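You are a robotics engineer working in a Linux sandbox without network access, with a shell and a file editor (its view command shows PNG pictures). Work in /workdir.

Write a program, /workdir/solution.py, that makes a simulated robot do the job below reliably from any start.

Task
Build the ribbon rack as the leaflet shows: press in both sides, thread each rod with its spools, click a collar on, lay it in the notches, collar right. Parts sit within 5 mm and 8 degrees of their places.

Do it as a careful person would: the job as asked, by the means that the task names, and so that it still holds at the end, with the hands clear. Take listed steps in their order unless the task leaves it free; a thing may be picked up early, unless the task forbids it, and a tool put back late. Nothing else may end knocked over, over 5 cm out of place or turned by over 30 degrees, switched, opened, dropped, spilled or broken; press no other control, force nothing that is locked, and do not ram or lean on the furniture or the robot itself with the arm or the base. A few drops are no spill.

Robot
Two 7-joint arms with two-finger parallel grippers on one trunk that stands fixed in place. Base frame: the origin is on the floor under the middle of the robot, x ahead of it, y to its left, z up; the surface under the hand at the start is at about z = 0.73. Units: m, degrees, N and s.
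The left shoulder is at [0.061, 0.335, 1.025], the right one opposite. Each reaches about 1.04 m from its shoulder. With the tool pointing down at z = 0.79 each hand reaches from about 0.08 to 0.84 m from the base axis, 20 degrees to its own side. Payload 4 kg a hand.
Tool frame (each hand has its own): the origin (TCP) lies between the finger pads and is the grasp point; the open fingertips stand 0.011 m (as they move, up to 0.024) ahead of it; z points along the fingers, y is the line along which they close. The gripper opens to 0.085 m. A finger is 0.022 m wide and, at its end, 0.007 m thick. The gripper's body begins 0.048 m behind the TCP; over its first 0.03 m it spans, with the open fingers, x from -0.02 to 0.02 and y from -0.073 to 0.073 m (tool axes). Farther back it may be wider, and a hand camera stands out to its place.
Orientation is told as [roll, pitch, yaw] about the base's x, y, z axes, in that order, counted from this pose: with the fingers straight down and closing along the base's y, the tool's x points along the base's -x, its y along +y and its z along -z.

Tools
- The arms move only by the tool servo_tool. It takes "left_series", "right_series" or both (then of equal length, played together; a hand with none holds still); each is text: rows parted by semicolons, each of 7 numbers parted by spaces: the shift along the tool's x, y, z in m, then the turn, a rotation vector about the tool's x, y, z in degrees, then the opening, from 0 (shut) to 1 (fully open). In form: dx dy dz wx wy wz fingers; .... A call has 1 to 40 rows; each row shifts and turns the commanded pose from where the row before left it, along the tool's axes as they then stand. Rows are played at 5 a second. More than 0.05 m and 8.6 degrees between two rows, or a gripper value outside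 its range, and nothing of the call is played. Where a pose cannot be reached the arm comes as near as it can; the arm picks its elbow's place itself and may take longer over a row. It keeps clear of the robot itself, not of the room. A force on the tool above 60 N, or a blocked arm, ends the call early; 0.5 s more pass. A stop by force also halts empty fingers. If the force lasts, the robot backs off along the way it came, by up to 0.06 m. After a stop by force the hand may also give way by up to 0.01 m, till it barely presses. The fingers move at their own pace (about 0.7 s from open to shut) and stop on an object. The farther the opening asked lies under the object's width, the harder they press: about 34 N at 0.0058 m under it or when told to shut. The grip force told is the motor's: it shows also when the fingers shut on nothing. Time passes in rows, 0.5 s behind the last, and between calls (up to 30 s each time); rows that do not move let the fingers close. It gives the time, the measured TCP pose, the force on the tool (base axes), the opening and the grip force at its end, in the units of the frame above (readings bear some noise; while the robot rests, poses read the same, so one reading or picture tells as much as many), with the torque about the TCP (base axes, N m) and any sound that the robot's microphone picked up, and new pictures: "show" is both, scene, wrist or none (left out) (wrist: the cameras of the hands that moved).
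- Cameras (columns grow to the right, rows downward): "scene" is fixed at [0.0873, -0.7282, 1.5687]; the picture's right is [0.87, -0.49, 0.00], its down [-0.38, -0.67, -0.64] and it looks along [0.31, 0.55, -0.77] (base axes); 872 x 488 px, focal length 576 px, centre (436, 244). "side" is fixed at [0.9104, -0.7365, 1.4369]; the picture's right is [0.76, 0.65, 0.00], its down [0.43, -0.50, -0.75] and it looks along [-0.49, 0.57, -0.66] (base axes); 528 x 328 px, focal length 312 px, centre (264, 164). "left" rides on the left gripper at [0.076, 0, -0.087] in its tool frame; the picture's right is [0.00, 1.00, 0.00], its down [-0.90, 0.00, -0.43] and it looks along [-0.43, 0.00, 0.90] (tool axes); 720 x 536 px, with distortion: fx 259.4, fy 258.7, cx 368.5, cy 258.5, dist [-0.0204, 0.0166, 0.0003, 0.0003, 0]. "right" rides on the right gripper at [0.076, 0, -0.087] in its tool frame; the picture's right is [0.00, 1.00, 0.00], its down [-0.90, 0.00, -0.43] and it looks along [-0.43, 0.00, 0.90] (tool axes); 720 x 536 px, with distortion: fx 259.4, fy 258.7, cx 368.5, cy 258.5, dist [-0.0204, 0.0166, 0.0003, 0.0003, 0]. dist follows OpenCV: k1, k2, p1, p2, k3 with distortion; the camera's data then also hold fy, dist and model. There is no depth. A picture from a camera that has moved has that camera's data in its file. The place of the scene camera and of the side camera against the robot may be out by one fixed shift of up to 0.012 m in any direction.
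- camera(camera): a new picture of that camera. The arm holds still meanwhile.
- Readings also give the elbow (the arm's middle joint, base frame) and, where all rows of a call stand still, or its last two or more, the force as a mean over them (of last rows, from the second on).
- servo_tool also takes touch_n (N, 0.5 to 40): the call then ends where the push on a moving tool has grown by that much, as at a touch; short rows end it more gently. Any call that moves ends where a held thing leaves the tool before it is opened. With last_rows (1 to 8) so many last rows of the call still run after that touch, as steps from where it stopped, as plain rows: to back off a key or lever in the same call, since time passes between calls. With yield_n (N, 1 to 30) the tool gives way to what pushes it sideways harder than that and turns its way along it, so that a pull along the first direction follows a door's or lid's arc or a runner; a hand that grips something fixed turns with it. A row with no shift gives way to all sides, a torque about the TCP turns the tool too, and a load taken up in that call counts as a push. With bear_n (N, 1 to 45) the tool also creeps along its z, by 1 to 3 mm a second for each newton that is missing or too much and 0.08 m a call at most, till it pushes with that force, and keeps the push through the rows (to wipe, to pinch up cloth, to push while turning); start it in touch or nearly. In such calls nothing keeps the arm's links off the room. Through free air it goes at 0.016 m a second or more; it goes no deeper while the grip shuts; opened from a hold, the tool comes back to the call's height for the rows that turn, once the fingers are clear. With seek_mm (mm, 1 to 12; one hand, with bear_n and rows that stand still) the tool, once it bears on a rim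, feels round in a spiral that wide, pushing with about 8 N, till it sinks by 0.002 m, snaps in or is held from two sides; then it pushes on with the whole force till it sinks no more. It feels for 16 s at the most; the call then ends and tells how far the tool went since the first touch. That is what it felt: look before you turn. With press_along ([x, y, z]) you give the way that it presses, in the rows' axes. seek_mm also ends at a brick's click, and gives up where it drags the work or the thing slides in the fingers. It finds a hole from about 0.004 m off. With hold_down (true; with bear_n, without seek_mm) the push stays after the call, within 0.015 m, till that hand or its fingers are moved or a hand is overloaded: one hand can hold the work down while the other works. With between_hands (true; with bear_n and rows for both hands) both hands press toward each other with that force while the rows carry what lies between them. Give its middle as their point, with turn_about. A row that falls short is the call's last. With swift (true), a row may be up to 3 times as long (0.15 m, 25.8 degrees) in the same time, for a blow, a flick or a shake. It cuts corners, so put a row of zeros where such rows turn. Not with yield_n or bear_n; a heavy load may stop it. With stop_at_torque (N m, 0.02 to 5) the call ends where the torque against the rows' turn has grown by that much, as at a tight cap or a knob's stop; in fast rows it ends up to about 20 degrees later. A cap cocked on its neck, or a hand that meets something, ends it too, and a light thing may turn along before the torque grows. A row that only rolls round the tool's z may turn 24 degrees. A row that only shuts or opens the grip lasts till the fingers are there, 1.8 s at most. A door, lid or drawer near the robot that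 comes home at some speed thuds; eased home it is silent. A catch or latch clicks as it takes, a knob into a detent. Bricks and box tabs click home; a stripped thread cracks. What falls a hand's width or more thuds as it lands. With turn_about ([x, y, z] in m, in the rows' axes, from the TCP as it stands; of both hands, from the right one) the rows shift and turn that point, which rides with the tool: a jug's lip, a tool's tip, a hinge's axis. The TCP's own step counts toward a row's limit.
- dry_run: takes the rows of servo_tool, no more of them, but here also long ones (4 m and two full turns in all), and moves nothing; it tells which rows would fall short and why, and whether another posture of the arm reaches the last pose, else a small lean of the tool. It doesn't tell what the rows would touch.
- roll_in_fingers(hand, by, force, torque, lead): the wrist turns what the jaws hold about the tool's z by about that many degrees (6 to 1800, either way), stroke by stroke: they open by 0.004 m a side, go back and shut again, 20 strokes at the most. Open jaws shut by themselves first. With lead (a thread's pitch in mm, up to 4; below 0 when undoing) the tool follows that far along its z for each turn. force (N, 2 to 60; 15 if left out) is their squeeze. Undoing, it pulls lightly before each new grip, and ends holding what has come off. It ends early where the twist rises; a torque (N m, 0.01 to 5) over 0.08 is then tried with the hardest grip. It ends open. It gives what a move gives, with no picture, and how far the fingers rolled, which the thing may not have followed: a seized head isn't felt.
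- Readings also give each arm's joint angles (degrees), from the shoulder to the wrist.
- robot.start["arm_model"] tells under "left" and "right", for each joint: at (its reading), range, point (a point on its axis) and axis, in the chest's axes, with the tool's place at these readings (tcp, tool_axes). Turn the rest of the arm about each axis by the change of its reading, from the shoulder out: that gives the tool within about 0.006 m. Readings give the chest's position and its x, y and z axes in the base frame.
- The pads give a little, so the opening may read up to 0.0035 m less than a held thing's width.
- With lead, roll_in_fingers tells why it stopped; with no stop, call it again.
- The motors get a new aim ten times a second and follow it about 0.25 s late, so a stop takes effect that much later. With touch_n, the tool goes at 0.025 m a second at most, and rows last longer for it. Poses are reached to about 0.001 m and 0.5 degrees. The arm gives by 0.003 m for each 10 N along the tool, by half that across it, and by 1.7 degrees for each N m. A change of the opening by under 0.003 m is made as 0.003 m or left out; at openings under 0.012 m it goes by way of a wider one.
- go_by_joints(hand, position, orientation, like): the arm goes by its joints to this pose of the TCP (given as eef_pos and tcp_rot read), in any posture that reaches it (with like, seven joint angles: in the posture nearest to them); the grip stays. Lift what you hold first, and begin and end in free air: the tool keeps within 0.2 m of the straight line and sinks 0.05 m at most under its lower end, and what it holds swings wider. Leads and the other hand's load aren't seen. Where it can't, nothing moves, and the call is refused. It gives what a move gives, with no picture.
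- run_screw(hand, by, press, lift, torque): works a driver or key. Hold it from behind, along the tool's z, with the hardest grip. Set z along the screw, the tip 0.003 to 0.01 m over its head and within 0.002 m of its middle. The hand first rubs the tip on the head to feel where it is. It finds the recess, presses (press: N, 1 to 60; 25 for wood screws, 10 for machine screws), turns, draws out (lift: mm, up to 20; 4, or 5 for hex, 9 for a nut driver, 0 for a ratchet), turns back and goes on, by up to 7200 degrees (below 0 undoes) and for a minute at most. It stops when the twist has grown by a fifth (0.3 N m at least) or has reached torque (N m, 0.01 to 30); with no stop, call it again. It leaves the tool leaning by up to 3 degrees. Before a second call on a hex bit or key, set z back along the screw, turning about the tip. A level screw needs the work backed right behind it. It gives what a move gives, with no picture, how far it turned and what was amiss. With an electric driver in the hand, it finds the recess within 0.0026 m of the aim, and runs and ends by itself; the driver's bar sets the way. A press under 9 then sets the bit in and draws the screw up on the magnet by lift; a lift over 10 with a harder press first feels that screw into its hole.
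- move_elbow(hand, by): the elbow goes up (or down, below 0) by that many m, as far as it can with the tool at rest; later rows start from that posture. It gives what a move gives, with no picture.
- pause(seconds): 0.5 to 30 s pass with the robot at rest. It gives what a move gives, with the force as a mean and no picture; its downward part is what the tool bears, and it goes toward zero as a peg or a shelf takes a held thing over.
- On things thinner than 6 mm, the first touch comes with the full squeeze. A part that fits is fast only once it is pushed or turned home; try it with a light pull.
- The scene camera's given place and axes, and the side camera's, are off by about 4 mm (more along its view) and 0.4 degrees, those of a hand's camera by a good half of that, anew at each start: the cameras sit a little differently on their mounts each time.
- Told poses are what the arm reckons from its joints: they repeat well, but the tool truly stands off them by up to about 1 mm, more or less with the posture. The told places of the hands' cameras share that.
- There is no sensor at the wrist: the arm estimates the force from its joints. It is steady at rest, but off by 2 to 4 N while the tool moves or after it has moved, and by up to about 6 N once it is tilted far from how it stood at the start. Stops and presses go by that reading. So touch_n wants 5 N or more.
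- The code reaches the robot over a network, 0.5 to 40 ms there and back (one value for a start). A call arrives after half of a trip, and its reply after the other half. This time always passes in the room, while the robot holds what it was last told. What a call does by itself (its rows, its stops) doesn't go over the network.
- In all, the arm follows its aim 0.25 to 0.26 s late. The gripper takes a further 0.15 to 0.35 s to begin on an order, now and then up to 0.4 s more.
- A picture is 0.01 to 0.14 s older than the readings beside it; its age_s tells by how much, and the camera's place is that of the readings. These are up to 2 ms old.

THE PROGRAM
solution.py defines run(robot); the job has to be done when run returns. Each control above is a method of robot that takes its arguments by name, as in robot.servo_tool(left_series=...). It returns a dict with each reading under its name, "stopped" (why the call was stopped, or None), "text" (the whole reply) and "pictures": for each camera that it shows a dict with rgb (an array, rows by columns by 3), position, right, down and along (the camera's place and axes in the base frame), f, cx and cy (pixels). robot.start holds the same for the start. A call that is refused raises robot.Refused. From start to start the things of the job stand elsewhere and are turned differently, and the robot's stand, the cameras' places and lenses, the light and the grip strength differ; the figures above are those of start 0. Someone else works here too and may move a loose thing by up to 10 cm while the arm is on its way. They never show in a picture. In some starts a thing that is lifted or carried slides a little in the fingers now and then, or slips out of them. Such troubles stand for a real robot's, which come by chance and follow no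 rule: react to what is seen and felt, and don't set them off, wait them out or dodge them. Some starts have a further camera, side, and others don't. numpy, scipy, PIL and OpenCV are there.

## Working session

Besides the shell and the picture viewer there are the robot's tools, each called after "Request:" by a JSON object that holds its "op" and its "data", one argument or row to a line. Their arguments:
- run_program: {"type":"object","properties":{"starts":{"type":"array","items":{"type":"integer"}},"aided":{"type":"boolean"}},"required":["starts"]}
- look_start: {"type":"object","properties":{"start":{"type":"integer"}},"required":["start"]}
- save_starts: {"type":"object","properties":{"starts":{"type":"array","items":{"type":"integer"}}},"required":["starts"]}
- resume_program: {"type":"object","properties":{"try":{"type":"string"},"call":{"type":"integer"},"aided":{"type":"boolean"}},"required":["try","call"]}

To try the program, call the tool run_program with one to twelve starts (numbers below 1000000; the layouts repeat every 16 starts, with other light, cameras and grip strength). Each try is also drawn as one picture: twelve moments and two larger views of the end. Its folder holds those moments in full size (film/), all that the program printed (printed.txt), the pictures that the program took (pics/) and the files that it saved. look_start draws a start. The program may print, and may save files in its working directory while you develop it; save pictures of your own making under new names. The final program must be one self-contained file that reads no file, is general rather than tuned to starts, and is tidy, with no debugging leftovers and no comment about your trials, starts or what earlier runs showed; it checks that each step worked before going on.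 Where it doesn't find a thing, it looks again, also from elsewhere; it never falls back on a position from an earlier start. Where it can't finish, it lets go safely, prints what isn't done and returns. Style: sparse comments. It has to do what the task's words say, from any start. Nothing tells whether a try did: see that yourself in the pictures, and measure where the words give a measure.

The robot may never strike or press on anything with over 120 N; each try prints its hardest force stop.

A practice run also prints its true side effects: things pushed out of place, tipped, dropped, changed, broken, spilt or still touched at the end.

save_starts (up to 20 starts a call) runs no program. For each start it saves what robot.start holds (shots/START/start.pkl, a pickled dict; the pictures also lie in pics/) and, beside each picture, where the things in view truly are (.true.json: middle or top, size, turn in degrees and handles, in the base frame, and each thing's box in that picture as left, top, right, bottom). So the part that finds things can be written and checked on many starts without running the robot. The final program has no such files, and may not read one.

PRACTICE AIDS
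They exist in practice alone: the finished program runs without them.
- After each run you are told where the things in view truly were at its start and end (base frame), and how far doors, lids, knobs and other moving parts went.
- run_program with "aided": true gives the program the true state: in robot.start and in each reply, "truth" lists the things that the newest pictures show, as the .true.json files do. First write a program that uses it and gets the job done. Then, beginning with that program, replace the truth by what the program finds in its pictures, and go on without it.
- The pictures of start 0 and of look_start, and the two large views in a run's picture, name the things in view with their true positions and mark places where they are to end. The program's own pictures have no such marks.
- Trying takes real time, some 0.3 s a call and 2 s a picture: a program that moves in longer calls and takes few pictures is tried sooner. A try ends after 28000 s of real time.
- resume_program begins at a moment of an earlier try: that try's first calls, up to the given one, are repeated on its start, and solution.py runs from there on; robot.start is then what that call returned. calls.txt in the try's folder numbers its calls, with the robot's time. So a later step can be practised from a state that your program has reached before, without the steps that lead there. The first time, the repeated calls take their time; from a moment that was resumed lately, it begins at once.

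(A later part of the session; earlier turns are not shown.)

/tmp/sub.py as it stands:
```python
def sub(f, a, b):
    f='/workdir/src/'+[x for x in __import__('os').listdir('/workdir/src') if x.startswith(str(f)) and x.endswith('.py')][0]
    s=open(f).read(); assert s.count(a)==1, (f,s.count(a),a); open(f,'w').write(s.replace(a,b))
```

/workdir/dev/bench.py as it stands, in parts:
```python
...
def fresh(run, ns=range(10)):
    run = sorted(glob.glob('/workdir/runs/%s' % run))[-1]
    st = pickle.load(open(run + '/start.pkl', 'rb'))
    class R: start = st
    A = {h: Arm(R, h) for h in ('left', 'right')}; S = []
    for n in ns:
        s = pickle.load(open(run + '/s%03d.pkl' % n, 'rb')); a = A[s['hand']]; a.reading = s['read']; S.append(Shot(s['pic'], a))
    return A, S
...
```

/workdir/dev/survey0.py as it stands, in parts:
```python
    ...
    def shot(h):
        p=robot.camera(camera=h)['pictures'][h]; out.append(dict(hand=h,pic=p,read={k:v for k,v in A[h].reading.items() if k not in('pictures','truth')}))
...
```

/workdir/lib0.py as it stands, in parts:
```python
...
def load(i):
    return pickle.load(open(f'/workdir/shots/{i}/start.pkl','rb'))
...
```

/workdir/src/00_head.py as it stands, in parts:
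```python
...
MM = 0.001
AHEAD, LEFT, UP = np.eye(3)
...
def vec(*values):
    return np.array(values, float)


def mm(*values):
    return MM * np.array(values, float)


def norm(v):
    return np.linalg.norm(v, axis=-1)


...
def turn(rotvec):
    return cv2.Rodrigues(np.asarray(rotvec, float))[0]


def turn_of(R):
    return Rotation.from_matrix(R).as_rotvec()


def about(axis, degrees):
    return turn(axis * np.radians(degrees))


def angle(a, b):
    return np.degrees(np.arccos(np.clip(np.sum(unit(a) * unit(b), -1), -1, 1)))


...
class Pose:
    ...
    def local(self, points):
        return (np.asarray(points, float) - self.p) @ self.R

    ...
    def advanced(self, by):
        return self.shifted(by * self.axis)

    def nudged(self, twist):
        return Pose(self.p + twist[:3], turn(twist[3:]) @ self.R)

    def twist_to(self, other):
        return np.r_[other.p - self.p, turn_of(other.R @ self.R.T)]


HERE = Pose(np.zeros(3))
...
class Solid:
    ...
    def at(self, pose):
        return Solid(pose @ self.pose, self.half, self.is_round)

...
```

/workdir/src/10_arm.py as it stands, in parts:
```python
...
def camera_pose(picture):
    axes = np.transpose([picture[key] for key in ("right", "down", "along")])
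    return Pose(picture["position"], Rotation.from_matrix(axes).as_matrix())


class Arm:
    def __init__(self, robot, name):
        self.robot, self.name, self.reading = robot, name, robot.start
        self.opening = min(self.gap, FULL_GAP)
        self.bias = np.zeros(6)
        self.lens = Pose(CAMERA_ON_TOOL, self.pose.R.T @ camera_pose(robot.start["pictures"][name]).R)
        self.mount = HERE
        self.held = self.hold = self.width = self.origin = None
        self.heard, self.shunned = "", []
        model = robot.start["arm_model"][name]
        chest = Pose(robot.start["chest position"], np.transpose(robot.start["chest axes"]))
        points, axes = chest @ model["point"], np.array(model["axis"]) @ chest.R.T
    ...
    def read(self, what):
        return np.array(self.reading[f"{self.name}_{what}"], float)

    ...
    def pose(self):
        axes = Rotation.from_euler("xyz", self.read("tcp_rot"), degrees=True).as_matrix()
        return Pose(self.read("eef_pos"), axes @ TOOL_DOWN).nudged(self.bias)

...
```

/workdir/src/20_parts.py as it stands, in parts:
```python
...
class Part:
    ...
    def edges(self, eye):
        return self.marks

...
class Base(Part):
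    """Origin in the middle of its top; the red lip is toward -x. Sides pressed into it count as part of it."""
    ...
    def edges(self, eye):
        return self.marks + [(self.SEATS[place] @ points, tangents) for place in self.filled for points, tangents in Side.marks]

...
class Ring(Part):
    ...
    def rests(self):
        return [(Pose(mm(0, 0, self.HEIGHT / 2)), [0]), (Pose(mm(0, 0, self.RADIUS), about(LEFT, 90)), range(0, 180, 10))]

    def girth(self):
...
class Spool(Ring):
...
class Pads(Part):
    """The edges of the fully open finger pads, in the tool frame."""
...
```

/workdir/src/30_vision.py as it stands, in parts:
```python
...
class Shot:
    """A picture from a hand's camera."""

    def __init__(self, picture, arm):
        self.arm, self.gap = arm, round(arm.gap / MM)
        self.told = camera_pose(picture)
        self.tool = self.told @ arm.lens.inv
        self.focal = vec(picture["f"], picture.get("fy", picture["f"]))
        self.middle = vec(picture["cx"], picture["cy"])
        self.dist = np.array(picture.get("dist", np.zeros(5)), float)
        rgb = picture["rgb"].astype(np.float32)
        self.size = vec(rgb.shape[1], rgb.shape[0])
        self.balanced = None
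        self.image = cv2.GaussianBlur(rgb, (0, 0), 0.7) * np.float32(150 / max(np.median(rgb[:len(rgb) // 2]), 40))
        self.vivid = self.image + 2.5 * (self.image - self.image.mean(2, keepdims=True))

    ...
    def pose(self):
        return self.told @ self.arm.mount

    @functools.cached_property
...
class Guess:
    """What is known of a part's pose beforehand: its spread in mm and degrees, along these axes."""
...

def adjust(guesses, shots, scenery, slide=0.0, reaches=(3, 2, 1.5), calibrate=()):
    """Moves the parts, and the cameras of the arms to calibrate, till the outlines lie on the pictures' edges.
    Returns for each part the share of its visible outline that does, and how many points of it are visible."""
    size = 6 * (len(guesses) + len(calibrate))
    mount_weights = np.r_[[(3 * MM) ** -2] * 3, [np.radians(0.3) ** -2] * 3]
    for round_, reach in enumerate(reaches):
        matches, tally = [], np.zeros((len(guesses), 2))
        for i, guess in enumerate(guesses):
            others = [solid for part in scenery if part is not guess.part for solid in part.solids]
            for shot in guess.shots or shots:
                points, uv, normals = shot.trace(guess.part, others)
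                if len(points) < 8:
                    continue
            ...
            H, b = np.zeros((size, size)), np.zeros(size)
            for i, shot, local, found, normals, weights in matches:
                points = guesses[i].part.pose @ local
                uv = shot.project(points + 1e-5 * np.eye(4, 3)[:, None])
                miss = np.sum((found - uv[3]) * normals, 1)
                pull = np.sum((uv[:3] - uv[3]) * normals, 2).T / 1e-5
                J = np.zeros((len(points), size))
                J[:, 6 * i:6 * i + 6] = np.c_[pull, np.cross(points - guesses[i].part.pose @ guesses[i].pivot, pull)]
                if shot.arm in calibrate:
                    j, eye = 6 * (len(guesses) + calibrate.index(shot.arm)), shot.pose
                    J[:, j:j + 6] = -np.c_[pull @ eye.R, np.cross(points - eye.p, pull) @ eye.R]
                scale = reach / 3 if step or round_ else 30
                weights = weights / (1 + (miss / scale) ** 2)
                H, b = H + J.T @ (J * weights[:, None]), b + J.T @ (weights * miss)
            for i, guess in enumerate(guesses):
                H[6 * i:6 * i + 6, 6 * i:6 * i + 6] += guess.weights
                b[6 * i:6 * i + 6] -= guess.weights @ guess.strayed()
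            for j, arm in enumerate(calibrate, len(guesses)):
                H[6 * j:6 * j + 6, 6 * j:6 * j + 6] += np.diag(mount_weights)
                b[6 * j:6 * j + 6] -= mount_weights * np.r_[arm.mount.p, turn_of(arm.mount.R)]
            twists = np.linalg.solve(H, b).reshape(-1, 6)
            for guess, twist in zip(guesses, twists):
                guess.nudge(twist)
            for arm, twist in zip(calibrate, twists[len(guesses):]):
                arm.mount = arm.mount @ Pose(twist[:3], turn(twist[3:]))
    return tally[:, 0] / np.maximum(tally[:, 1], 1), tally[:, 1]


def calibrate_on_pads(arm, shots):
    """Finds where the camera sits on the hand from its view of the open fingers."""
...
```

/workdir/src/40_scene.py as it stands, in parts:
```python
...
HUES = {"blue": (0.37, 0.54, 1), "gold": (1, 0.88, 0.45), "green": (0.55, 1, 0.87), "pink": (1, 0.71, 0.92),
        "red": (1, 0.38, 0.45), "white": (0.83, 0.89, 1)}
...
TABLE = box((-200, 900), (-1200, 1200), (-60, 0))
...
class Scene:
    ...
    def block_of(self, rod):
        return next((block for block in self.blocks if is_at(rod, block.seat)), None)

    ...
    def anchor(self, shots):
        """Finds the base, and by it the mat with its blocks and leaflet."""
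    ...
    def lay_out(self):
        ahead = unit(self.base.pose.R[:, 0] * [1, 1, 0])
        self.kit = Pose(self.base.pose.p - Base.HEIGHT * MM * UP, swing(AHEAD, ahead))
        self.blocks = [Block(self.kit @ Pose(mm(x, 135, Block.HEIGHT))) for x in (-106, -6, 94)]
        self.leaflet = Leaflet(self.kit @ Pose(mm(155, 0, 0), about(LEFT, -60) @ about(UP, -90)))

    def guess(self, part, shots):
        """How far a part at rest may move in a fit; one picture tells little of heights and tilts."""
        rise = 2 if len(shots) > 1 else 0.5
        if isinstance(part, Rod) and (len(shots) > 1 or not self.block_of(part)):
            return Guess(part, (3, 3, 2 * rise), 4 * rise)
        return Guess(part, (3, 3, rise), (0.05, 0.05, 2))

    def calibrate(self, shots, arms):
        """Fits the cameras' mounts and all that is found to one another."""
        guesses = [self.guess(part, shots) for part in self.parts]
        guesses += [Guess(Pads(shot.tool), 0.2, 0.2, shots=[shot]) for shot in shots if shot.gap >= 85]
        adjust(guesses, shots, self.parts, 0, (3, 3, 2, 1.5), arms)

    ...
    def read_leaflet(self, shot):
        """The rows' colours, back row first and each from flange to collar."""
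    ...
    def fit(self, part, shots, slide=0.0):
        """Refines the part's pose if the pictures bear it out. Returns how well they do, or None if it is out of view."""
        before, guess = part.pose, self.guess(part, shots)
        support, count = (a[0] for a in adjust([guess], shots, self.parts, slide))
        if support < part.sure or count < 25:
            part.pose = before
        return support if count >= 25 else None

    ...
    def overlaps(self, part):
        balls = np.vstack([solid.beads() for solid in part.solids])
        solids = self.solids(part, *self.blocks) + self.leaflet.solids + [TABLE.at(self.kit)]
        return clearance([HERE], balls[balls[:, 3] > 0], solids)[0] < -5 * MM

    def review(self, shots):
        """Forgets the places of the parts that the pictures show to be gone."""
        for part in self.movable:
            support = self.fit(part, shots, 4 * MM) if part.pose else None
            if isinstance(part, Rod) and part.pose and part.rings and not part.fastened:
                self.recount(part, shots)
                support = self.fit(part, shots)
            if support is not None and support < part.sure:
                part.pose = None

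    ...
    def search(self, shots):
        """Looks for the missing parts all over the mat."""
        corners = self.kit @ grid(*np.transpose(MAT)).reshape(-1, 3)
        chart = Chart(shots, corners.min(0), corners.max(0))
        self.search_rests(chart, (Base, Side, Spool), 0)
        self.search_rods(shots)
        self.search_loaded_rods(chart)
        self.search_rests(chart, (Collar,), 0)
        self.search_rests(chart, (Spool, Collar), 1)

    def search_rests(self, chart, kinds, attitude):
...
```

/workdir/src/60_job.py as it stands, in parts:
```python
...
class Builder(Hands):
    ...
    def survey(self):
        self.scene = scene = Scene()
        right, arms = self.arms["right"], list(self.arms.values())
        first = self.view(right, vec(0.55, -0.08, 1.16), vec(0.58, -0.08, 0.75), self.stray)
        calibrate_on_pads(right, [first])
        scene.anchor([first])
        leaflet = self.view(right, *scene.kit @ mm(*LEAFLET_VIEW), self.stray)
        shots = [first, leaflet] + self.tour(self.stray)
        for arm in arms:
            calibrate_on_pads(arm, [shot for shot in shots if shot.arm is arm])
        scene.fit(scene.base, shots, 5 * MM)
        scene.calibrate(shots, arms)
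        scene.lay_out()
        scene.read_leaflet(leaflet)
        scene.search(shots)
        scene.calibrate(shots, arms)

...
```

```bash
cd /workdir && export OMP_NUM_THREADS=1 OPENBLAS_NUM_THREADS=1 && python3 - <<'E'
exec(open('/tmp/sub.py').read())
sub(40,'''    def calibrate(self, shots, arms):''','''    def calibrate(self, shots, arms, slide=0.0):''')
sub(40,'''adjust(guesses, shots, self.parts, 0, (3, 3, 2, 1.5), arms)''','''adjust(guesses, shots, self.parts, slide, (4, 3, 3, 2, 1.5), arms)''')
sub(30,'''[np.radians(0.3) ** -2] * 3]''','''[np.radians(0.4) ** -2] * 3]''')
sub(60,'''        scene.fit(scene.base, shots, 5 * MM)
        scene.calibrate(shots, arms)
''','''        scene.calibrate(shots, arms, 15 * MM)
''')
E
cat > /tmp/c5.py <<'E'
exec(open('/workdir/dev/bench.py').read())
def ms(a): return '%s %s %s'%(a.name[0],(a.mount.p*1e3).round(1),np.degrees(turn_of(a.mount.R)).round(2))
for name in sys.argv[1:]:
    if name.isdigit(): A, S, T, b = survey(int(name))
    else: A, S = fresh(name)
    arms=list(A.values())
    W = Scene(); calibrate_on_pads(A['right'], S[:1]); W.anchor(S[:1])
    for a in arms: calibrate_on_pads(a, [s for s in S if s.arm is a])
    W.calibrate(S, arms, 15*MM); W.lay_out()
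    print(name,*map(ms,arms),(W.base.pose.p*1e3).round(1),*['%d'%(100*adjust([Guess(W.base,1e-3,1e-3)],[s],W.parts,reaches=(1.5,))[0][0]) for s in S],flush=True)
E
python3 /tmp/c5.py 016_start4{3,4,5,6,7} 016_start54 015_start3{4,5,8} 015_start4{0,1,2} & python3 /tmp/c5.py 0 1 2 3 4 5 6 7 8 9 10 11 12 13 14 15 > /tmp/o2; wait; cat /tmp/o2
```

```text
016_start43 l [ 1.4 -0.4  3.6] [-0.29  0.52 -0.49] r [-0.   0.9 -2.1] [0.03 0.12 0.34] [ 575.  -100.   756.3] 97 98 99 90 89 98 88 68 63 1
016_start44 l [-0.4  0.4 -3.6] [0.2  0.2  0.25] r [-1.2  0.9  0.5] [-0.05  0.12  0.14] [ 624.9 -150.1  756.3] 91 98 99 97 91 98 88 98 97 98
016_start45 l [-1.5  3.1  1.1] [-0.05  0.13 -0.19] r [ 0.2  3.3 -1.2] [ 0.04 -0.13 -0.06] [575.2 -99.8 755.1] 98 99 99 98 92 93 94 92 90 97
016_start46 l [1.9 1.7 2.8] [-0.13  0.13 -0.1 ] r [ 0.1  0.  -1.1] [ 0.15 -0.25 -0.13] [ 474.6 -150.8  757.5] 95 98 78 74 82 87 80 93 91 95
016_start47 l [1.  1.2 2.1] [-0.01 -0.14  0.41] r [0.1 1.5 3.1] [ 0.09 -0.22  0.13] [575.2 -50.5 756.8] 91 98 98 93 86 96 88 89 91 97
016_start54 l [0.5 3.1 2.9] [-0.02 -0.18  0.1 ] r [-0.8  1.2  0.2] [0.12 0.16 0.24] [674.8 -49.5 755.6] 91 81 91 89 87 95 71 0 85 85
015_start34 l [-1.2  3.7  3.1] [ 0.06 -0.27  0.25] r [ 1.5 -0.1  4.5] [0.06 0.31 0.19] [524.9  49.9 755.8] 98 98 0 90 91 98 92 96 95 96
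015_start35 l [ 0.6 -0.6 -1.4] [ 0.27 -0.07  0.36] r [ 0.5  1.2 -0.3] [ 0.16  0.12 -0.02] [474.9 -49.9 756.1] 98 98 0 87 90 98 80 88 93 96
015_start38 l [-0.2  0.  -0.7] [ 0.1   0.42 -0.23] r [ 1.8  1.9 -2.2] [0.26 0.1  0.18] [674.5 -49.4 756.4] 90 81 76 88 86 94 87 0 91 90
015_start40 l [ 0.1  3.5 -3.2] [-0.12  0.01  0.38] r [-1.8  0.5  0.5] [0.02 0.18 0.25] [574.2   0.4 755.8] 96 99 0 92 92 97 68 0 92 95
015_start41 l [-0.9  1.3 -1.5] [0.24 0.13 0.12] r [2.1 1.2 1.1] [ 0.01  0.07 -0.07] [625.7  50.2 756.6] 93 97 95 98 96 93 94 91 94 96
015_start42 l [ 1.7  1.  -0.6] [0.1  0.03 0.21] r [-0.5  2.9  3.1] [0.09 0.15 0.03] [ 524.5 -150.3  755.3] 97 99 0 98 90 96 83 94 94 97
0 l [-1.5  2.   3.2] [-0.16  0.21 -0.15] r [-0.1  2.8 -3.5] [ 0.33 -0.12 -0.31] [ 524.4 -149.7  756.3] 98 97 71 96 98 92 93 83 98
1 l [ 0.2 -1.7 -0.2] [-0.13  0.04  0.05] r [-3.   2.8  0.7] [0.12 0.25 0.  ] [475.8 -49.5 755.5] 97 98 77 98 96 94 91 97 94
2 l [-1.3  2.9 -0.4] [-0.09  0.23 -0.08] r [ 0.9 -2.8  1.3] [ 0.12  0.39 -0.2 ] [524.9  50.9 756.3] 97 93 84 96 98 98 98 91 81
3 l [ 0.1 -0.1 -7.7] [ 0.09 -0.42  0.28] r [ 1.1  1.3 -1.9] [-0.18  0.27  0.52] [474.8 -50.5 755.2] 86 93 74 90 94 96 80 94 92
4 l [0.8 1.7 2.6] [ 0.07 -0.07  0.13] r [-1.4  1.2  1.8] [-0.11 -0.   -0.18] [574.4 -49.7 756.3] 92 92 95 92 98 96 80 91 97
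5 l [ 1.  -0.8  0.1] [ 0.09  0.15 -0.04] r [-3.2  0.1 -3.9] [ 0.24 -0.02  0.  ] [ 574.5 -149.2  756.8] 92 98 89 96 98 97 91 96 97
6 l [-1.9 -1.5  3.7] [0.19 0.14 0.03] r [-1.3  0.9  2.8] [ 0.11 -0.04  0.17] [674.9 -50.3 756.8] 91 84 75 84 90 90 88 42 90
7 l [-1.3  0.3 -2.1] [-0.15 -0.05 -0.07] r [-0.5  2.7 -2.6] [0.12 0.1  0.18] [574.9  50.2 756.2] 97 97 69 96 98 97 92 96 94
8 l [0.6 0.5 3.1] [ 0.31 -0.19 -0.29] r [ 1.   2.  -0.8] [-0.11  0.15 -0.19] [574.3   1.  756.4] 98 95 60 96 98 95 92 94 78
9 l [-1.7  0.8  0.9] [ 0.17  0.32 -0.31] r [-3.6  1.1  0.3] [0.16 0.13 0.09] [625.   50.2 755.7] 98 95 80 95 96 96 90 94 97
10 l [ 0.5 -0.3 -2.5] [ 0.04 -0.09  0.1 ] r [0.7 1.3 1.1] [-0.01  0.17  0.21] [ 525.5 -150.7  756.6] 97 94 77 97 97 97 91 98 92
11 l [1.7 1.  4.2] [-0.13 -0.24  0.  ] r [-0.7 -0.7 -1.1] [ 0.14 -0.04  0.  ] [574.7 -99.2 756. ] 98 98 95 97 97 95 95 98 98
12 l [ 2.9  1.3 -0.7] [-0.02  0.01  0.32] r [-0.5 -0.9  1.2] [0.06 0.03 0.04] [ 623.6 -149.6  756.2] 95 98 89 91 91 97 93 94 94
13 l [-0.5 -0.7  3.4] [ 0.25 -0.36  0.03] r [-1.2  0.6 -2.9] [ 0.35 -0.16  0.48] [576.6 -99.7 756.8] 98 98 74 96 98 92 88 95 93
14 l [ 0.1 -0.8 -2.5] [-0.17 -0.12 -0.1 ] r [-0.8  1.4  5.4] [-0.14 -0.05  0.11] [ 475.5 -150.4  756.9] 95 89 77 76 64 95 89 94 96
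15 l [2.6 0.2 4.4] [-0.11 -0.27 -0.07] r [ 1.7 -0.2 -8. ] [ 0.05 -0.09 -0.06] [574.4 -49.8 756.8] 98 96 93 95 95 97 92 94 98
```

```bash
cd /workdir && export OMP_NUM_THREADS=1 OPENBLAS_NUM_THREADS=1 && cat > /tmp/c6.py <<'E'
exec(open('/workdir/dev/bench.py').read())
import json
def ms(a): return '%s %s %s'%(a.name,(a.mount.p*1e3).round(1),np.degrees(turn_of(a.mount.R)).round(2))
name=sys.argv[1]; n=int(name.split('start')[1])%16
T=json.load(open('/workdir/shots/%d/pics/000_scene.true.json'%n)); T=T if isinstance(T,list) else T['things']
A,S=fresh(name,range(int(sys.argv[2]))); arms=list(A.values())
parts=[]
for t in T:
    if 'ribbon' in t['name'] and t['tilt']==0:
        p=Spool('x'); p.pose=Pose(t['centre']); parts.append(p)
b=np.array([t for t in T if 'side' in t['name']][0]['centre'])+[-.004,.125,0]; b[2]=.757
parts.insert(0,Base(Pose(b)))
a=A['left']; L=[s for s in S if s.arm is a]
calibrate_on_pads(a,L); print(ms(a))
for k in range(4):
    r=adjust([Guess(p,0.3,0.01) for p in parts],L,parts,9*MM if k<2 else 0,(4,3,2,1.5),[a]); print(ms(a),r[0].round(2))
print(*['%d'%(100*adjust([Guess(parts[0],1e-3,1e-3)],[s],parts,reaches=(1.5,))[0][0]) for s in L])
for s in L[:4]:
    p=Pads(s.tool); r=adjust([Guess(p,3,3)],[s],[],3*MM); print(r,(s.tool.local(p.pose.p)*1e3).round(2),np.degrees(turn_of(s.tool.R.T@p.pose.R)).round(2))
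print(a.lens.R, A['right'].lens.R)
E
python3 /tmp/c6.py 016_start43 14; python3 /tmp/c6.py 016_start44 10
```

```text
left [2.9 0.  3.6] [0. 0. 0.]
left [ 1.4 -0.8  3.2] [-0.07  0.45 -0.52] [0.76 0.17 0.7  0.37 0.75 0.81 0.26 0.68 0.81 0.26 0.39 0.15]
left [2.  0.2 2.4] [ 0.1   0.32 -0.77] [0.83 0.18 0.72 0.3  0.78 0.8  0.25 0.7  0.82 0.45 0.28 0.15]
left [1.9 0.2 2.2] [ 0.09  0.34 -0.8 ] [0.86 0.19 0.73 0.33 0.78 0.81 0.29 0.7  0.82 0.51 0.31 0.16]
left [2.  0.4 2.1] [ 0.12  0.33 -0.84] [0.86 0.19 0.73 0.33 0.78 0.81 0.3  0.7  0.82 0.65 0.31 0.16]
62 87 87 97 73 87 85 97
(array([0.9]), array([148.])) [ 0.28  0.35 -1.45] [ 0.03 -0.69 -0.51]
(array([0.94]), array([148.])) [ 0.36  0.32 -1.37] [ 0.09 -0.5  -0.45]
(array([0.95]), array([148.])) [ 0.31  0.3  -1.45] [ 0.01 -0.69 -0.54]
(array([0.9]), array([148.])) [ 0.34  0.25 -1.23] [ 0.01 -0.3  -0.62]
[[ 0.   -0.9  -0.43]
 [ 1.    0.    0.  ]
 [-0.   -0.43  0.9 ]] [[ 0.   -0.9  -0.43]
 [ 1.    0.    0.  ]
 [-0.   -0.43  0.9 ]]
left [-0.2  0.1 -3.4] [0. 0. 0.]
left [ 0.5  0.5 -4.1] [0.21 0.12 0.17] [0.95 0.29 0.85 0.89 0.86 0.94 0.   0.88 0.9  0.89 0.77 0.63 0.09]
left [ 0.5  0.4 -4. ] [0.2  0.12 0.17] [0.95 0.29 0.85 0.89 0.86 0.93 0.   0.88 0.9  0.89 0.78 0.62 0.09]
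left [ 0.4  0.4 -4. ] [0.2  0.12 0.17] [0.95 0.29 0.85 0.89 0.86 0.93 0.   0.87 0.9  0.9  0.77 0.62 0.09]
left [ 0.4  0.4 -3.9] [0.2  0.12 0.17] [0.95 0.29 0.85 0.89 0.86 0.93 0.   0.88 0.9  0.9  0.78 0.62 0.09]
87 98 97 98
(array([0.95]), array([148.])) [ 0.1   0.75 -0.38] [ 0.14 -0.62  0.11]
(array([0.94]), array([148.])) [ 0.12  0.78 -0.28] [ 0.22 -0.46  0.22]
(array([0.96]), array([148.])) [ 0.1   0.75 -0.33] [ 0.13 -0.52  0.11]
(array([0.94]), array([148.])) [ 0.05  0.65 -0.44] [-0.02 -0.67 -0.13]
[[ 0.   -0.9  -0.43]
 [ 1.    0.    0.  ]
 [ 0.   -0.43  0.9 ]] [[-0.   -0.9  -0.43]
 [ 1.   -0.    0.  ]
 [-0.   -0.43  0.9 ]]
```

```bash
cd /workdir && export OMP_NUM_THREADS=1 OPENBLAS_NUM_THREADS=1 && python3 - <<'E'
exec(open('/tmp/sub.py').read())
sub(40,'''Guess(Pads(shot.tool), 0.2, 0.2, shots=[shot])''','''Guess(Pads(shot.tool), 0.2, 2, shots=[shot])''')
sub(30,'''[np.radians(0.4) ** -2] * 3]''','''[np.radians(0.5) ** -2] * 3]''')
E
sed -i 's/W.calibrate(S, arms, 15\*MM);/W.calibrate(S, arms, 15*MM); W.calibrate(S, arms, 8*MM);/' /tmp/c5.py
python3 /tmp/c5.py 016_start4{3,4,5,6,7} 016_start54 015_start3{4,5,8} 015_start4{0,1,2} & python3 /tmp/c5.py 0 1 2 3 4 5 6 7 8 9 10 11 12 13 14 15 > /tmp/o2; wait; cat /tmp/o2
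```

```text
016_start43 l [ 1.3 -0.8  3.9] [-0.38  0.63 -0.65] r [-0.   0.8 -2.1] [0.02 0.11 0.35] [ 574.9 -100.1  756.5] 96 98 98 90 89 98 88 82 71 0
016_start44 l [-0.4  0.2 -3.6] [0.17 0.2  0.25] r [-1.3  0.8  0.5] [-0.07  0.13  0.14] [ 624.9 -150.1  756.2] 91 98 99 97 91 98 88 98 97 98
016_start45 l [-1.5  2.8  1.2] [-0.06  0.14 -0.2 ] r [ 0.1  3.  -1.2] [ 0.   -0.13 -0.06] [575.2 -99.8 755. ] 98 99 99 98 92 93 94 92 89 97
016_start46 l [1.8 1.5 2.8] [-0.15  0.14 -0.11] r [ 0.1  0.1 -1.1] [ 0.17 -0.24 -0.15] [ 474.6 -150.8  757.4] 95 98 78 72 84 87 80 93 91 95
016_start47 l [0.9 1.  2.1] [-0.04 -0.13  0.43] r [0.1 1.6 3.1] [ 0.1  -0.23  0.13] [575.2 -50.4 756.8] 92 98 91 93 86 96 88 89 90 97
016_start54 l [0.4 2.8 3. ] [-0.08 -0.19  0.13] r [-0.8  0.9  0.3] [0.1  0.16 0.23] [674.8 -49.4 755.3] 89 81 91 89 88 94 72 0 85 89
015_start34 l [-1.3  3.6  3.2] [ 0.05 -0.27  0.27] r [ 1.5 -0.3  4.5] [0.04 0.31 0.19] [524.9  50.  755.7] 98 97 0 90 92 98 92 96 95 96
015_start35 l [ 0.5 -0.8 -1.3] [ 0.25 -0.05  0.39] r [ 0.5  1.  -0.2] [ 0.13  0.12 -0.01] [474.9 -49.8 756. ] 98 98 0 87 89 98 79 91 93 96
015_start38 l [-0.2 -0.2 -0.6] [ 0.08  0.44 -0.29] r [ 1.8  1.7 -2.2] [0.2  0.13 0.16] [674.7 -49.5 756.3] 90 81 88 88 87 94 87 0 91 90
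015_start40 l [ 0.1  3.3 -3.1] [-0.14 -0.01  0.44] r [-1.8  0.3  0.5] [-0.01  0.21  0.25] [574.3   0.6 755.8] 97 99 0 92 92 97 76 0 92 95
015_start41 l [-1.   1.1 -1.4] [0.21 0.14 0.17] r [2.1 1.  1.1] [-0.02  0.07 -0.08] [625.8  50.2 756.5] 92 97 89 98 96 92 94 91 94 97
015_start42 l [ 1.7  0.8 -0.6] [0.08 0.04 0.19] r [-0.5  2.7  3.2] [0.06 0.15 0.03] [ 524.6 -150.2  755.3] 97 99 0 98 90 96 83 94 94 97
0 l [-1.3  1.8  3.2] [-0.2   0.2  -0.26] r [-0.1  2.6 -3.4] [ 0.32 -0.09 -0.56] [ 524.6 -149.5  756.2] 98 97 56 97 98 90 92 81 98
1 l [ 0.1 -1.9 -0.1] [-0.16  0.05  0.12] r [-2.8  2.7  0.8] [0.09 0.21 0.11] [475.7 -49.5 755.4] 97 98 61 98 97 94 92 97 94
2 l [-1.2  2.6 -0.3] [-0.12  0.23 -0.1 ] r [ 1.  -3.   1.4] [ 0.09  0.37 -0.21] [524.9  50.9 756.1] 97 93 84 96 98 97 98 92 84
3 l [ 0.  -0.4 -7.6] [ 0.05 -0.42  0.29] r [ 1.   1.1 -1.8] [-0.22  0.27  0.56] [474.8 -50.5 754.9] 84 93 78 90 94 96 83 94 93
4 l [0.8 1.6 2.7] [ 0.06 -0.07  0.13] r [-1.4  1.   1.9] [-0.14 -0.01 -0.19] [574.4 -49.7 756.3] 92 92 93 92 98 96 80 92 95
5 l [ 1.2 -0.9  0.2] [ 0.06  0.14 -0.07] r [-3.2 -0.  -3.9] [ 0.22 -0.02 -0.01] [ 574.6 -149.1  756.6] 92 98 86 96 98 97 91 97 96
6 l [-1.9 -1.7  3.8] [0.16 0.16 0.01] r [-1.3  0.9  2.8] [ 0.12 -0.03  0.16] [674.9 -50.3 756.8] 91 84 75 84 90 89 88 50 90
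7 l [-1.5  0.  -1.9] [-0.18 -0.03 -0.04] r [-0.4  2.7 -2.5] [0.11 0.09 0.18] [574.9  50.2 756.1] 96 97 71 96 97 98 92 96 94
8 l [0.7 0.4 3.1] [ 0.29 -0.2  -0.32] r [ 1.   1.7 -0.7] [-0.17  0.14 -0.19] [574.3   1.  756.3] 98 95 78 96 98 95 92 93 78
9 l [-1.7  0.6  0.9] [ 0.14  0.32 -0.33] r [-3.4  0.9  0.4] [0.12 0.11 0.11] [625.   50.2 755.6] 98 94 80 96 96 96 89 95 97
10 l [ 0.4 -0.6 -2.4] [ 0.   -0.08  0.09] r [0.9 1.2 1.2] [-0.02  0.14  0.2 ] [ 525.5 -150.6  756.5] 97 94 79 97 97 96 92 98 93
11 l [1.8 0.8 4.3] [-0.17 -0.25 -0.03] r [-0.8 -1.  -0.9] [ 0.1  -0.02 -0.03] [574.8 -99.2 755.7] 98 98 93 97 97 95 95 98 98
12 l [ 3.   1.2 -0.7] [-0.04  0.    0.33] r [-0.6 -1.   1.2] [0.03 0.03 0.04] [ 623.6 -149.6  756.1] 95 98 90 91 92 97 92 94 94
13 l [-0.7 -1.   3.5] [ 0.22 -0.34  0.03] r [-1.2  0.5 -2.9] [ 0.34 -0.16  0.48] [576.6 -99.6 756.7] 98 98 74 97 98 92 87 95 93
14 l [ 0.2 -1.1 -2.3] [-0.24 -0.13 -0.13] r [-0.8  1.2  5.6] [-0.19 -0.04  0.12] [ 475.6 -150.4  756.4] 95 89 77 75 65 95 89 94 96
15 l [2.6 0.  4.4] [-0.13 -0.26 -0.09] r [ 1.7 -0.1 -8. ] [ 0.07 -0.1  -0.06] [574.5 -49.8 756.8] 98 97 96 96 97 97 92 94 98
```

```bash
cd /workdir && python3 - <<'E'
import json,glob,numpy as np
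for n in range(16):
    seen={}
    for f in glob.glob('/workdir/shots/%d/pics/*.true.json'%n)+glob.glob('/workdir/shots/%d/pics/*.true.json'%(n+16)):
        T=json.load(open(f)); T=T if isinstance(T,list) else T.get('things',T)
        for t in T: seen[(t['name'],tuple(np.round(t['centre'],2)))]=t
    side=[t for t in seen.values() if 'side' in t['name']][0]['centre']; b=np.round((np.array(side)+[-.004,.125,0])[:2]/0.025)*0.025
    print(n,b.round(3),[(t['name'].replace(' ribbon spool','').replace('spool ',''),(1e3*(np.array(t['centre'][:2])-b)).round().tolist(),t['centre'][2],t['tilt']) for t in seen.values() if t['tilt'] or ('rod' in t['name'] and t['centre'][2]<0.813) or abs(t['centre'][1]-b[1])>0.41 or not -0.16<t['centre'][0]-b[0]<0.13])
E
```

```text
0 [ 0.525 -0.15 ] [('rod', [-70.0, 132.0], 0.811, 0), ('white', [145.0, 256.0], 0.75, 0), ('rod', [-10.0, 135.0], 0.816, 4), ('pink', [-126.0, 437.0], 0.75, 0), ('red', [166.0, 388.0], 0.75, 0), ('rod', [34.0, 137.0], 0.802, 33), ('pink', [-177.0, -232.0], 0.75, 0)]
1 [ 0.475 -0.05 ] [('rod', [-74.0, 130.0], 0.811, 0), ('green', [-33.0, -433.0], 0.75, 0), ('white', [-176.0, -402.0], 0.75, 0), ('red', [183.0, 322.0], 0.75, 0), ('rod', [162.0, 145.0], 0.796, 42)]
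2 [0.525 0.05 ] [('rod', [-104.0, 228.0], 0.764, 81), ('rod', [86.0, 169.0], 0.751, 96), ('pink', [-107.0, 431.0], 0.75, 0), ('red', [164.0, 365.0], 0.75, 0)]
3 [ 0.475 -0.05 ] [('rod', [-140.0, 115.0], 0.811, 0), ('white', [159.0, 262.0], 0.75, 0), ('pink', [-106.0, 431.0], 0.75, 0), ('red', [158.0, 337.0], 0.75, 0), ('rod', [-5.0, 164.0], 0.751, 96), ('blue', [165.0, -315.0], 0.75, 0)]
4 [ 0.575 -0.05 ] [('green', [42.0, -410.0], 0.75, 0), ('white', [-121.0, -417.0], 0.75, 0), ('pink', [-94.0, 421.0], 0.75, 0), ('red', [120.0, 438.0], 0.75, 0), ('gold', [141.0, -366.0], 0.75, 0)]
5 [ 0.575 -0.15 ] [('rod', [-5.0, 108.0], 0.751, 96), ('white', [158.0, 267.0], 0.75, 0), ('red', [117.0, 437.0], 0.75, 0), ('blue', [189.0, -277.0], 0.75, 0)]
6 [ 0.675 -0.05 ] [('rod', [-23.0, 180.0], 0.751, 96), ('green', [43.0, -430.0], 0.75, 0), ('red', [188.0, 299.0], 0.75, 0), ('rod', [102.0, 47.0], 0.763, 90), ('gold', [151.0, -384.0], 0.75, 0)]
7 [0.575 0.05 ] [('rod', [-101.0, 97.0], 0.751, 96), ('red', [130.0, 432.0], 0.75, 0)]
8 [0.575 0.   ] [('rod', [-10.0, 102.0], 0.758, 87), ('red', [158.0, 356.0], 0.75, 0)]
9 [0.625 0.05 ] [('rod', [-113.0, 238.0], 0.751, 96), ('white', [-70.0, -433.0], 0.75, 0), ('rod', [9.0, 179.0], 0.751, 96), ('gold', [143.0, -394.0], 0.75, 0), ('blue', [174.0, -259.0], 0.75, 0)]
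10 [ 0.525 -0.15 ] [('green', [37.0, -418.0], 0.75, 0), ('white', [138.0, 279.0], 0.75, 0), ('pink', [-116.0, 426.0], 0.75, 0), ('red', [100.0, 437.0], 0.75, 0), ('rod', [-12.0, 109.0], 0.751, 96), ('gold', [179.0, -277.0], 0.75, 0)]
11 [ 0.575 -0.1  ] [('white', [-140.0, -416.0], 0.75, 0), ('red', [135.0, 444.0], 0.749, 21), ('rod', [61.0, 140.0], 0.811, 0)]
12 [ 0.625 -0.15 ] [('white', [136.0, 280.0], 0.75, 0), ('rod', [90.0, 106.0], 0.751, 96), ('pink', [-126.0, 411.0], 0.75, 0), ('pink', [-173.0, -239.0], 0.75, 0), ('gold', [87.0, -422.0], 0.75, 0)]
13 [ 0.575 -0.1  ] [('rod', [-64.0, 118.0], 0.811, 0), ('white', [165.0, 297.0], 0.75, 0), ('pink', [-109.0, 448.0], 0.748, 18), ('red', [128.0, 431.0], 0.75, 0)]
14 [ 0.475 -0.15 ] [('rod', [-29.0, 69.0], 0.765, 80), ('green', [-30.0, -411.0], 0.75, 0), ('white', [193.0, 276.0], 0.75, 0), ('white', [-177.0, -324.0], 0.75, 0), ('red', [90.0, 430.0], 0.75, 0), ('rod', [-0.0, 109.0], 0.766, 79), ('gold', [83.0, -420.0], 0.75, 0)]
15 [ 0.575 -0.05 ] [('rod', [-13.0, 182.0], 0.751, 96), ('green', [18.0, -417.0], 0.75, 0), ('white', [161.0, 275.0], 0.75, 0), ('rod', [91.0, 88.0], 0.759, 87), ('red', [132.0, 369.0], 0.75, 0), ('gold', [131.0, -414.0], 0.75, 0), ('blue', [151.0, -264.0], 0.75, 0)]
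```

```bash
cd /workdir && export OMP_NUM_THREADS=1 OPENBLAS_NUM_THREADS=1 && python3 - <<'E'
exec(open('/tmp/sub.py').read())
sub(10,'''class Arm:
    def __init__''','''class Arm:
    MOUNT_SPREAD = 3, 0.5

    def __init__''')
sub(30,'''    """A picture from a hand's camera."""

''','''    """A picture from a hand's camera. Its own mount takes up the error of the arm's reckoning in that posture."""
    MOUNT_SPREAD = 0.7, 0.2

''')
sub(30,'''        self.told = camera_pose(picture)
''','''        self.told, self.mount = camera_pose(picture), HERE
''')
sub(30,'''        return self.told @ self.arm.mount
''','''        return self.told @ self.arm.mount @ self.mount
''')
sub(30,'''def adjust(guesses, shots, scenery, slide=0.0, reaches=(3, 2, 1.5), calibrate=()):
    """Moves the parts, and the cameras of the arms to calibrate, till the outlines lie on the pictures' edges.''',
'''def adjust(guesses, shots, scenery, slide=0.0, reaches=(3, 2, 1.5), calibrate=()):
    """Moves the parts, and the mounts of the arms and shots to calibrate, till the outlines lie on the pictures' edges.''')
sub(30,'''    mount_weights = np.r_[[(3 * MM) ** -2] * 3, [np.radians(0.5) ** -2] * 3]
''','')
sub(30,'''                if shot.arm in calibrate:
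                    j, eye = 6 * (len(guesses) + calibrate.index(shot.arm)), shot.pose
                    J[:, j:j + 6] = -np.c_[pull @ eye.R, np.cross(points - eye.p, pull) @ eye.R]
''','''                for j, camera in enumerate(calibrate, len(guesses)):
                    if camera in (shot, shot.arm):
                        eye = shot.pose
                        J[:, 6 * j:6 * j + 6] = -np.c_[pull @ eye.R, np.cross(points - eye.p, pull) @ eye.R]
''')
sub(30,'''            for j, arm in enumerate(calibrate, len(guesses)):
                H[6 * j:6 * j + 6, 6 * j:6 * j + 6] += np.diag(mount_weights)
                b[6 * j:6 * j + 6] -= mount_weights * np.r_[arm.mount.p, turn_of(arm.mount.R)]
''','''            for j, camera in enumerate(calibrate, len(guesses)):
                firmness = np.repeat(camera.MOUNT_SPREAD * vec(MM, np.pi / 180), 3) ** -2
                H[6 * j:6 * j + 6, 6 * j:6 * j + 6] += np.diag(firmness)
                b[6 * j:6 * j + 6] -= firmness * HERE.twist_to(camera.mount)
''')
sub(30,'''            for arm, twist in zip(calibrate, twists[len(guesses):]):
                arm.mount = arm.mount @ Pose(twist[:3], turn(twist[3:]))
''','''            for camera, twist in zip(calibrate, twists[len(guesses):]):
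                camera.mount = camera.mount @ HERE.nudged(twist)
''')
sub(40,'''        guesses += [Guess(Pads(shot.tool), 0.2, 2, shots=[shot]) for shot in shots if shot.gap >= 85]
        adjust(guesses, shots, self.parts, slide, (4, 3, 3, 2, 1.5), arms)
''','''        for shot in map(copy.copy, shots):
            shot.mount = HERE
            guesses.append(Guess(Pads(shot.tool), 0.2, 2, shots=[shot]))
        adjust(guesses, shots, self.parts, slide, (4, 3, 2, 1.5), arms + shots)

    def register(self, shot):
        """Trims the shot's mount to the known parts, if it shows enough of them."""
        support, count = adjust([Guess(part, 0.01, 0.01) for part in self.parts], [shot], self.parts, 0, (4, 3, 2), [shot])
        if support @ count < 0.5 * count.sum() + 20:
            shot.mount = HERE
''')
sub(40,'''    def review(self, shots):
        """Forgets the places of the parts that the pictures show to be gone."""
''','''    def review(self, shots):
        """Forgets the places of the parts that the pictures show to be gone."""
        for shot in shots:
            self.register(shot)
''')
E
cat > /tmp/c5.py <<'E'
exec(open('/workdir/dev/bench.py').read())
import json
def ms(a): return '%s %s %s'%(a.name[0],(a.mount.p*1e3).round(1),np.degrees(turn_of(a.mount.R)).round(2))
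for name in sys.argv[1:]:
    if name.isdigit(): A, S, T, b = survey(int(name))
    else: A, S = fresh(name)
    arms=list(A.values()); t0=time.time()
    W = Scene(); calibrate_on_pads(A['right'], S[:1]); W.anchor(S[:1])
    for a in arms: calibrate_on_pads(a, [s for s in S if s.arm is a])
    W.calibrate(S, arms, 15*MM); W.lay_out()
    print(name,*map(ms,arms),(W.base.pose.p*1e3).round(1),*['%d'%(100*adjust([Guess(W.base,1e-3,1e-3)],[s],W.parts,reaches=(1.5,))[0][0]) for s in S],flush=True)
    print('      ',*['%.1f/%.2f'%(norm(s.mount.p)*1e3,np.degrees(norm(turn_of(s.mount.R)))) for s in S])
E
python3 /tmp/c5.py 016_start4{3,4,5,6,7} 016_start54 & python3 /tmp/c5.py 015_start3{4,5,8} 015_start4{0,1,2} > /tmp/o2; wait; cat /tmp/o2
```

```text
016_start43 l [ 1.5 -0.3  3.6] [-0.08  0.5  -0.63] r [ 0.   0.8 -2.1] [0.05 0.07 0.31] [573.9 -99.9 755.5] 97 98 98 90 90 98 88 88 88 97
       0.2/0.08 0.4/0.15 0.2/0.14 0.2/0.08 0.7/0.17 0.6/0.17 0.9/0.35 0.2/0.21 0.5/0.33 1.1/0.58
016_start44 l [-0.3  0.2 -3.6] [0.16 0.15 0.22] r [-1.3  0.7  0.6] [-0.07  0.16  0.11] [ 625.1 -150.3  755.3] 91 98 99 97 91 98 87 98 97 98
       0.2/0.06 0.2/0.03 0.2/0.10 0.2/0.05 0.2/0.08 0.2/0.06 0.4/0.10 0.1/0.08 0.3/0.07 0.2/0.06
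016_start45 l [-1.5  2.7  1.5] [-0.14  0.12 -0.12] r [ 0.4  3.2 -1.3] [ 0.01 -0.23 -0.01] [575.  -99.5 755.5] 98 98 99 98 92 98 94 93 91 97
       0.2/0.09 0.3/0.08 0.1/0.06 0.5/0.05 0.3/0.07 0.3/0.12 0.5/0.07 0.1/0.08 0.2/0.05 0.6/0.09
016_start46 l [1.8 1.7 2.6] [-0.1   0.17 -0.  ] r [ 0.2 -0.2 -0.6] [ 0.07 -0.25 -0.07] [ 475.2 -150.6  756.7] 96 98 83 88 86 95 82 93 92 95
       0.3/0.05 0.2/0.01 0.1/0.07 0.5/0.15 0.6/0.07 0.3/0.14 0.4/0.07 0.2/0.09 0.2/0.10 0.4/0.19
016_start47 l [0.5 1.2 1.9] [ 0.01 -0.01  0.11] r [0.  1.1 3.4] [-0.05 -0.16  0.18] [576.3 -50.6 756.4] 92 98 98 94 88 97 89 90 93 98
       0.2/0.06 0.1/0.05 0.2/0.09 0.1/0.04 0.5/0.13 0.5/0.12 0.4/0.14 0.2/0.03 0.1/0.05 0.1/0.08
016_start54 l [0.4 2.6 3.1] [-0.14 -0.17  0.18] r [-0.7  1.   0.1] [0.09 0.14 0.37] [674.9 -48.8 756.5] 90 81 91 89 91 95 90 0 86 91
       0.4/0.14 0.2/0.06 0.3/0.18 0.3/0.05 0.4/0.18 0.5/0.14 0.7/0.22 0.2/0.09 0.7/0.11 1.1/0.10
015_start34 l [-1.5  3.4  3.3] [ 0.   -0.21  0.17] r [ 1.6 -0.3  4.4] [-0.02  0.22  0.21] [525.   49.9 755.9] 98 97 0 90 92 98 92 96 95 96
       0.2/0.07 0.5/0.03 0.0/0.00 0.4/0.05 0.3/0.06 0.3/0.11 0.5/0.09 0.2/0.06 0.5/0.06 0.9/0.03
015_start35 l [ 0.4 -0.7 -1.3] [ 0.32 -0.03  0.19] r [ 0.7  1.  -0.3] [0.12 0.01 0.03] [475.1 -49.7 756.3] 98 98 0 88 92 98 82 88 94 97
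       0.2/0.09 0.4/0.02 0.0/0.00 0.5/0.05 0.3/0.06 0.3/0.08 0.3/0.13 0.4/0.04 0.5/0.07 0.8/0.13
015_start38 l [ 0.2 -0.2 -0.6] [ 0.06  0.26 -0.15] r [ 1.7  1.7 -2.3] [0.14 0.12 0.04] [674.6 -49.8 756.1] 91 81 92 86 89 96 89 0 88 93
       0.3/0.03 0.2/0.10 0.3/0.09 0.1/0.04 0.6/0.07 0.3/0.10 0.5/0.10 0.1/0.05 0.2/0.10 0.3/0.14
015_start40 l [-0.   3.2 -3. ] [-0.15  0.04  0.35] r [-1.7  0.2  0.5] [-0.1   0.14  0.29] [574.9   0.2 755.3] 96 99 0 93 90 97 84 0 92 95
       0.1/0.08 0.1/0.03 0.0/0.00 0.2/0.05 0.2/0.04 0.3/0.12 0.6/0.22 0.2/0.12 0.4/0.09 0.8/0.05
015_start41 l [-0.9  1.1 -1.4] [0.24 0.07 0.08] r [2.1 1.1 1.1] [ 0.06  0.05 -0.01] [625.5  50.5 756. ] 93 97 99 98 96 98 95 92 94 97
       0.1/0.05 0.2/0.06 0.1/0.07 0.1/0.07 0.3/0.06 0.3/0.15 0.3/0.04 0.1/0.10 0.1/0.14 0.5/0.14
015_start42 l [ 1.5  0.5 -0.3] [-0.01  0.08  0.16] r [-0.4  2.6  3.1] [-0.    0.09  0.06] [ 524.7 -150.1  755.6] 97 98 0 98 91 98 84 93 94 97
       0.2/0.13 0.4/0.07 0.0/0.00 0.2/0.04 0.4/0.11 0.1/0.10 0.3/0.09 0.0/0.06 0.3/0.07 0.9/0.06
```

```bash
cd /workdir && export OMP_NUM_THREADS=1 OPENBLAS_NUM_THREADS=1 && python3 - <<'E'
exec(open('/tmp/sub.py').read())
sub(20,'''        return [(Pose(mm(0, 0, self.HEIGHT / 2)), [0]), (Pose(mm(0, 0, self.RADIUS), about(LEFT, 90)), range(0, 180, 10))]
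''','''        """Flat, propped on an edge, and on its rim."""
        middle = mm(0, 0, self.HEIGHT / 2)
        return [(Pose(middle), [0]), (Pose(middle, about(LEFT, 20)), range(0, 360, 30)),
                (Pose(mm(0, 0, self.RADIUS), about(LEFT, 90)), range(0, 180, 10))]
''')
sub(40,'''        if isinstance(part, Rod) and (len(shots) > 1 or not self.block_of(part)):
''','''        askew = isinstance(part, Ring) and 4 < angle(part.pose.axis, UP) % 90 < 86
        if askew or isinstance(part, Rod) and (len(shots) > 1 or not self.block_of(part)):
''')
sub(40,'''        self.search_rests(chart, (Spool, Collar), 1)
''','''        for attitude in (1, 2):
            self.search_rests(chart, (Spool, Collar), attitude)
''')
sub(40,'''self.leaflet.solids + [TABLE.at(self.kit)]
        return clearance''','''self.leaflet.solids + [TABLE.at(self.kit.advanced(-3 * MM))]
        return clearance''')
E
cat > /tmp/s.py <<'E'
exec(open('/workdir/dev/bench.py').read())
import json
for name in sys.argv[1:]:
    if name.isdigit(): A, S, T, b = survey(int(name)); n=int(name)
    else: A, S = fresh(name); n=int(name.split('start')[1])%16
    arms=list(A.values()); t0=time.time()
    W = Scene(); calibrate_on_pads(A['right'], S[:1]); W.anchor(S[:1])
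    for a in arms: calibrate_on_pads(a, [s for s in S if s.arm is a])
    W.calibrate(S, arms, 15*MM); W.lay_out()
    if name.isdigit(): W.rings += [Spool(c) for c in list(HUES) * 2]
    else: W.read_leaflet(S[1])
    W.search(S); W.calibrate(S,arms)
    T=[t for f in glob.glob('/workdir/shots/%d/pics/*.true.json'%n) for t in (lambda T:T if isinstance(T,list) else T['things'])(json.load(open(f)))]
    C=np.array([t['centre'] for t in T])
    err=lambda p:(p.centre-C[norm(C-p.centre).argmin()])*1e3
    sup=lambda p:100*adjust([Guess(p,1e-3,1e-3)],S,W.parts,reaches=(1.5,))[0][0]
    E=np.array([err(p) for p in W.rings if isinstance(p,Spool) and p.pose])
    print(name,'%.0fs'%(time.time()-t0),'MISSING' if W.missing else '',*W.missing,'| spools',E.mean(0).round(1),'max %.1f'%norm(E).max(),'min sup %d'%min(sup(p) for p in W.rings if p.pose),'| rods',*['%.1f/%d'%(norm(err(p)),sup(p)) for p in W.rods if p.pose],'| sides',*['%d'%sup(p) for p in W.sides if p.pose],*['%s tilt %d sup %d'%(p,angle(p.pose.axis,UP),sup(p)) for p in W.rings if p.pose and angle(p.pose.axis,UP)>3],flush=True)
    pickle.dump((W,[a.mount for a in arms]),open('/tmp/H_%s.pkl'%name,'wb'))
E
python3 /tmp/s.py 016_start4{3,4,5,6,7} 016_start54 012_start{0,1,4} & python3 /tmp/s.py 015_start3{4,5,8} 015_start4{0,1,2} 012_start{5,7,20} > /tmp/o2; wait; cat /tmp/o2
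```

```text
016_start43 27s  | spools [-0.8 -0.2 -1.7] max 3.1 min sup 73 | rods 1.5/77 1.5/71 1.4/74 | sides 70 65 red spool tilt 20 sup 73
016_start44 22s  | spools [ 0.3 -0.1 -1.7] max 2.4 min sup 76 | rods 1.1/71 1.3/73 1.4/78 | sides 72 70
016_start45 26s  | spools [-0.2  0.6 -1.9] max 2.6 min sup 80 | rods 1.4/73 1.7/78 1.6/76 | sides 76 73 pink spool tilt 17 sup 81
016_start46 22s  | spools [ 0.5 -0.4 -0.9] max 1.7 min sup 74 | rods 0.8/75 1.2/73 0.7/71 | sides 66 65
016_start47 22s  | spools [ 1.  -0.7 -1.1] max 2.3 min sup 72 | rods 1.5/78 1.8/73 1.3/68 | sides 68 67
016_start54 21s  | spools [ 0.2  1.1 -1.3] max 2.5 min sup 77 | rods 1.8/78 2.2/71 1.4/76 | sides 77 72
012_start0 20s  | spools [-0.1 -0.2 -1.3] max 2.4 min sup 80 | rods 1.2/84 1.7/77 1.3/77 | sides 74 75
012_start1 20s  | spools [ 0.4  0.1 -1.5] max 2.5 min sup 79 | rods 1.5/74 1.3/78 1.2/77 | sides 71 68
012_start4 19s  | spools [ 0.2  0.4 -1.2] max 1.9 min sup 77 | rods 1.3/78 1.2/72 1.2/76 | sides 78 72
015_start34 22s  | spools [-0.   0.1 -1.5] max 2.4 min sup 72 | rods 0.7/77 1.1/72 1.0/71 | sides 68 69
015_start35 23s  | spools [ 0.4  0.2 -1.4] max 2.3 min sup 76 | rods 0.4/68 0.7/74 1.0/82 | sides 73 72
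015_start38 22s  | spools [-0.1  0.  -1.4] max 2.7 min sup 76 | rods 2.0/74 1.5/75 1.0/74 | sides 73 74
015_start40 21s  | spools [ 0.1  0.4 -1.8] max 2.5 min sup 82 | rods 1.4/71 0.5/76 1.3/71 | sides 70 70
015_start41 21s  | spools [ 0.4  0.2 -1.3] max 1.9 min sup 78 | rods 0.8/73 1.2/76 1.4/72 | sides 77 73
015_start42 22s  | spools [-0.1  0.1 -1.7] max 2.4 min sup 77 | rods 0.8/71 1.7/78 1.3/76 | sides 73 69
012_start5 21s  | spools [-0.1  0.7 -1.4] max 2.2 min sup 80 | rods 1.4/72 1.5/77 1.5/72 | sides 76 74
012_start7 21s  | spools [ 0.5 -0.  -1.3] max 2.3 min sup 76 | rods 1.0/71 1.0/75 1.3/74 | sides 69 70
012_start20 19s  | spools [-0.2 -0.  -1.6] max 3.0 min sup 74 | rods 1.5/77 1.5/65 1.3/74 | sides 69 66
```

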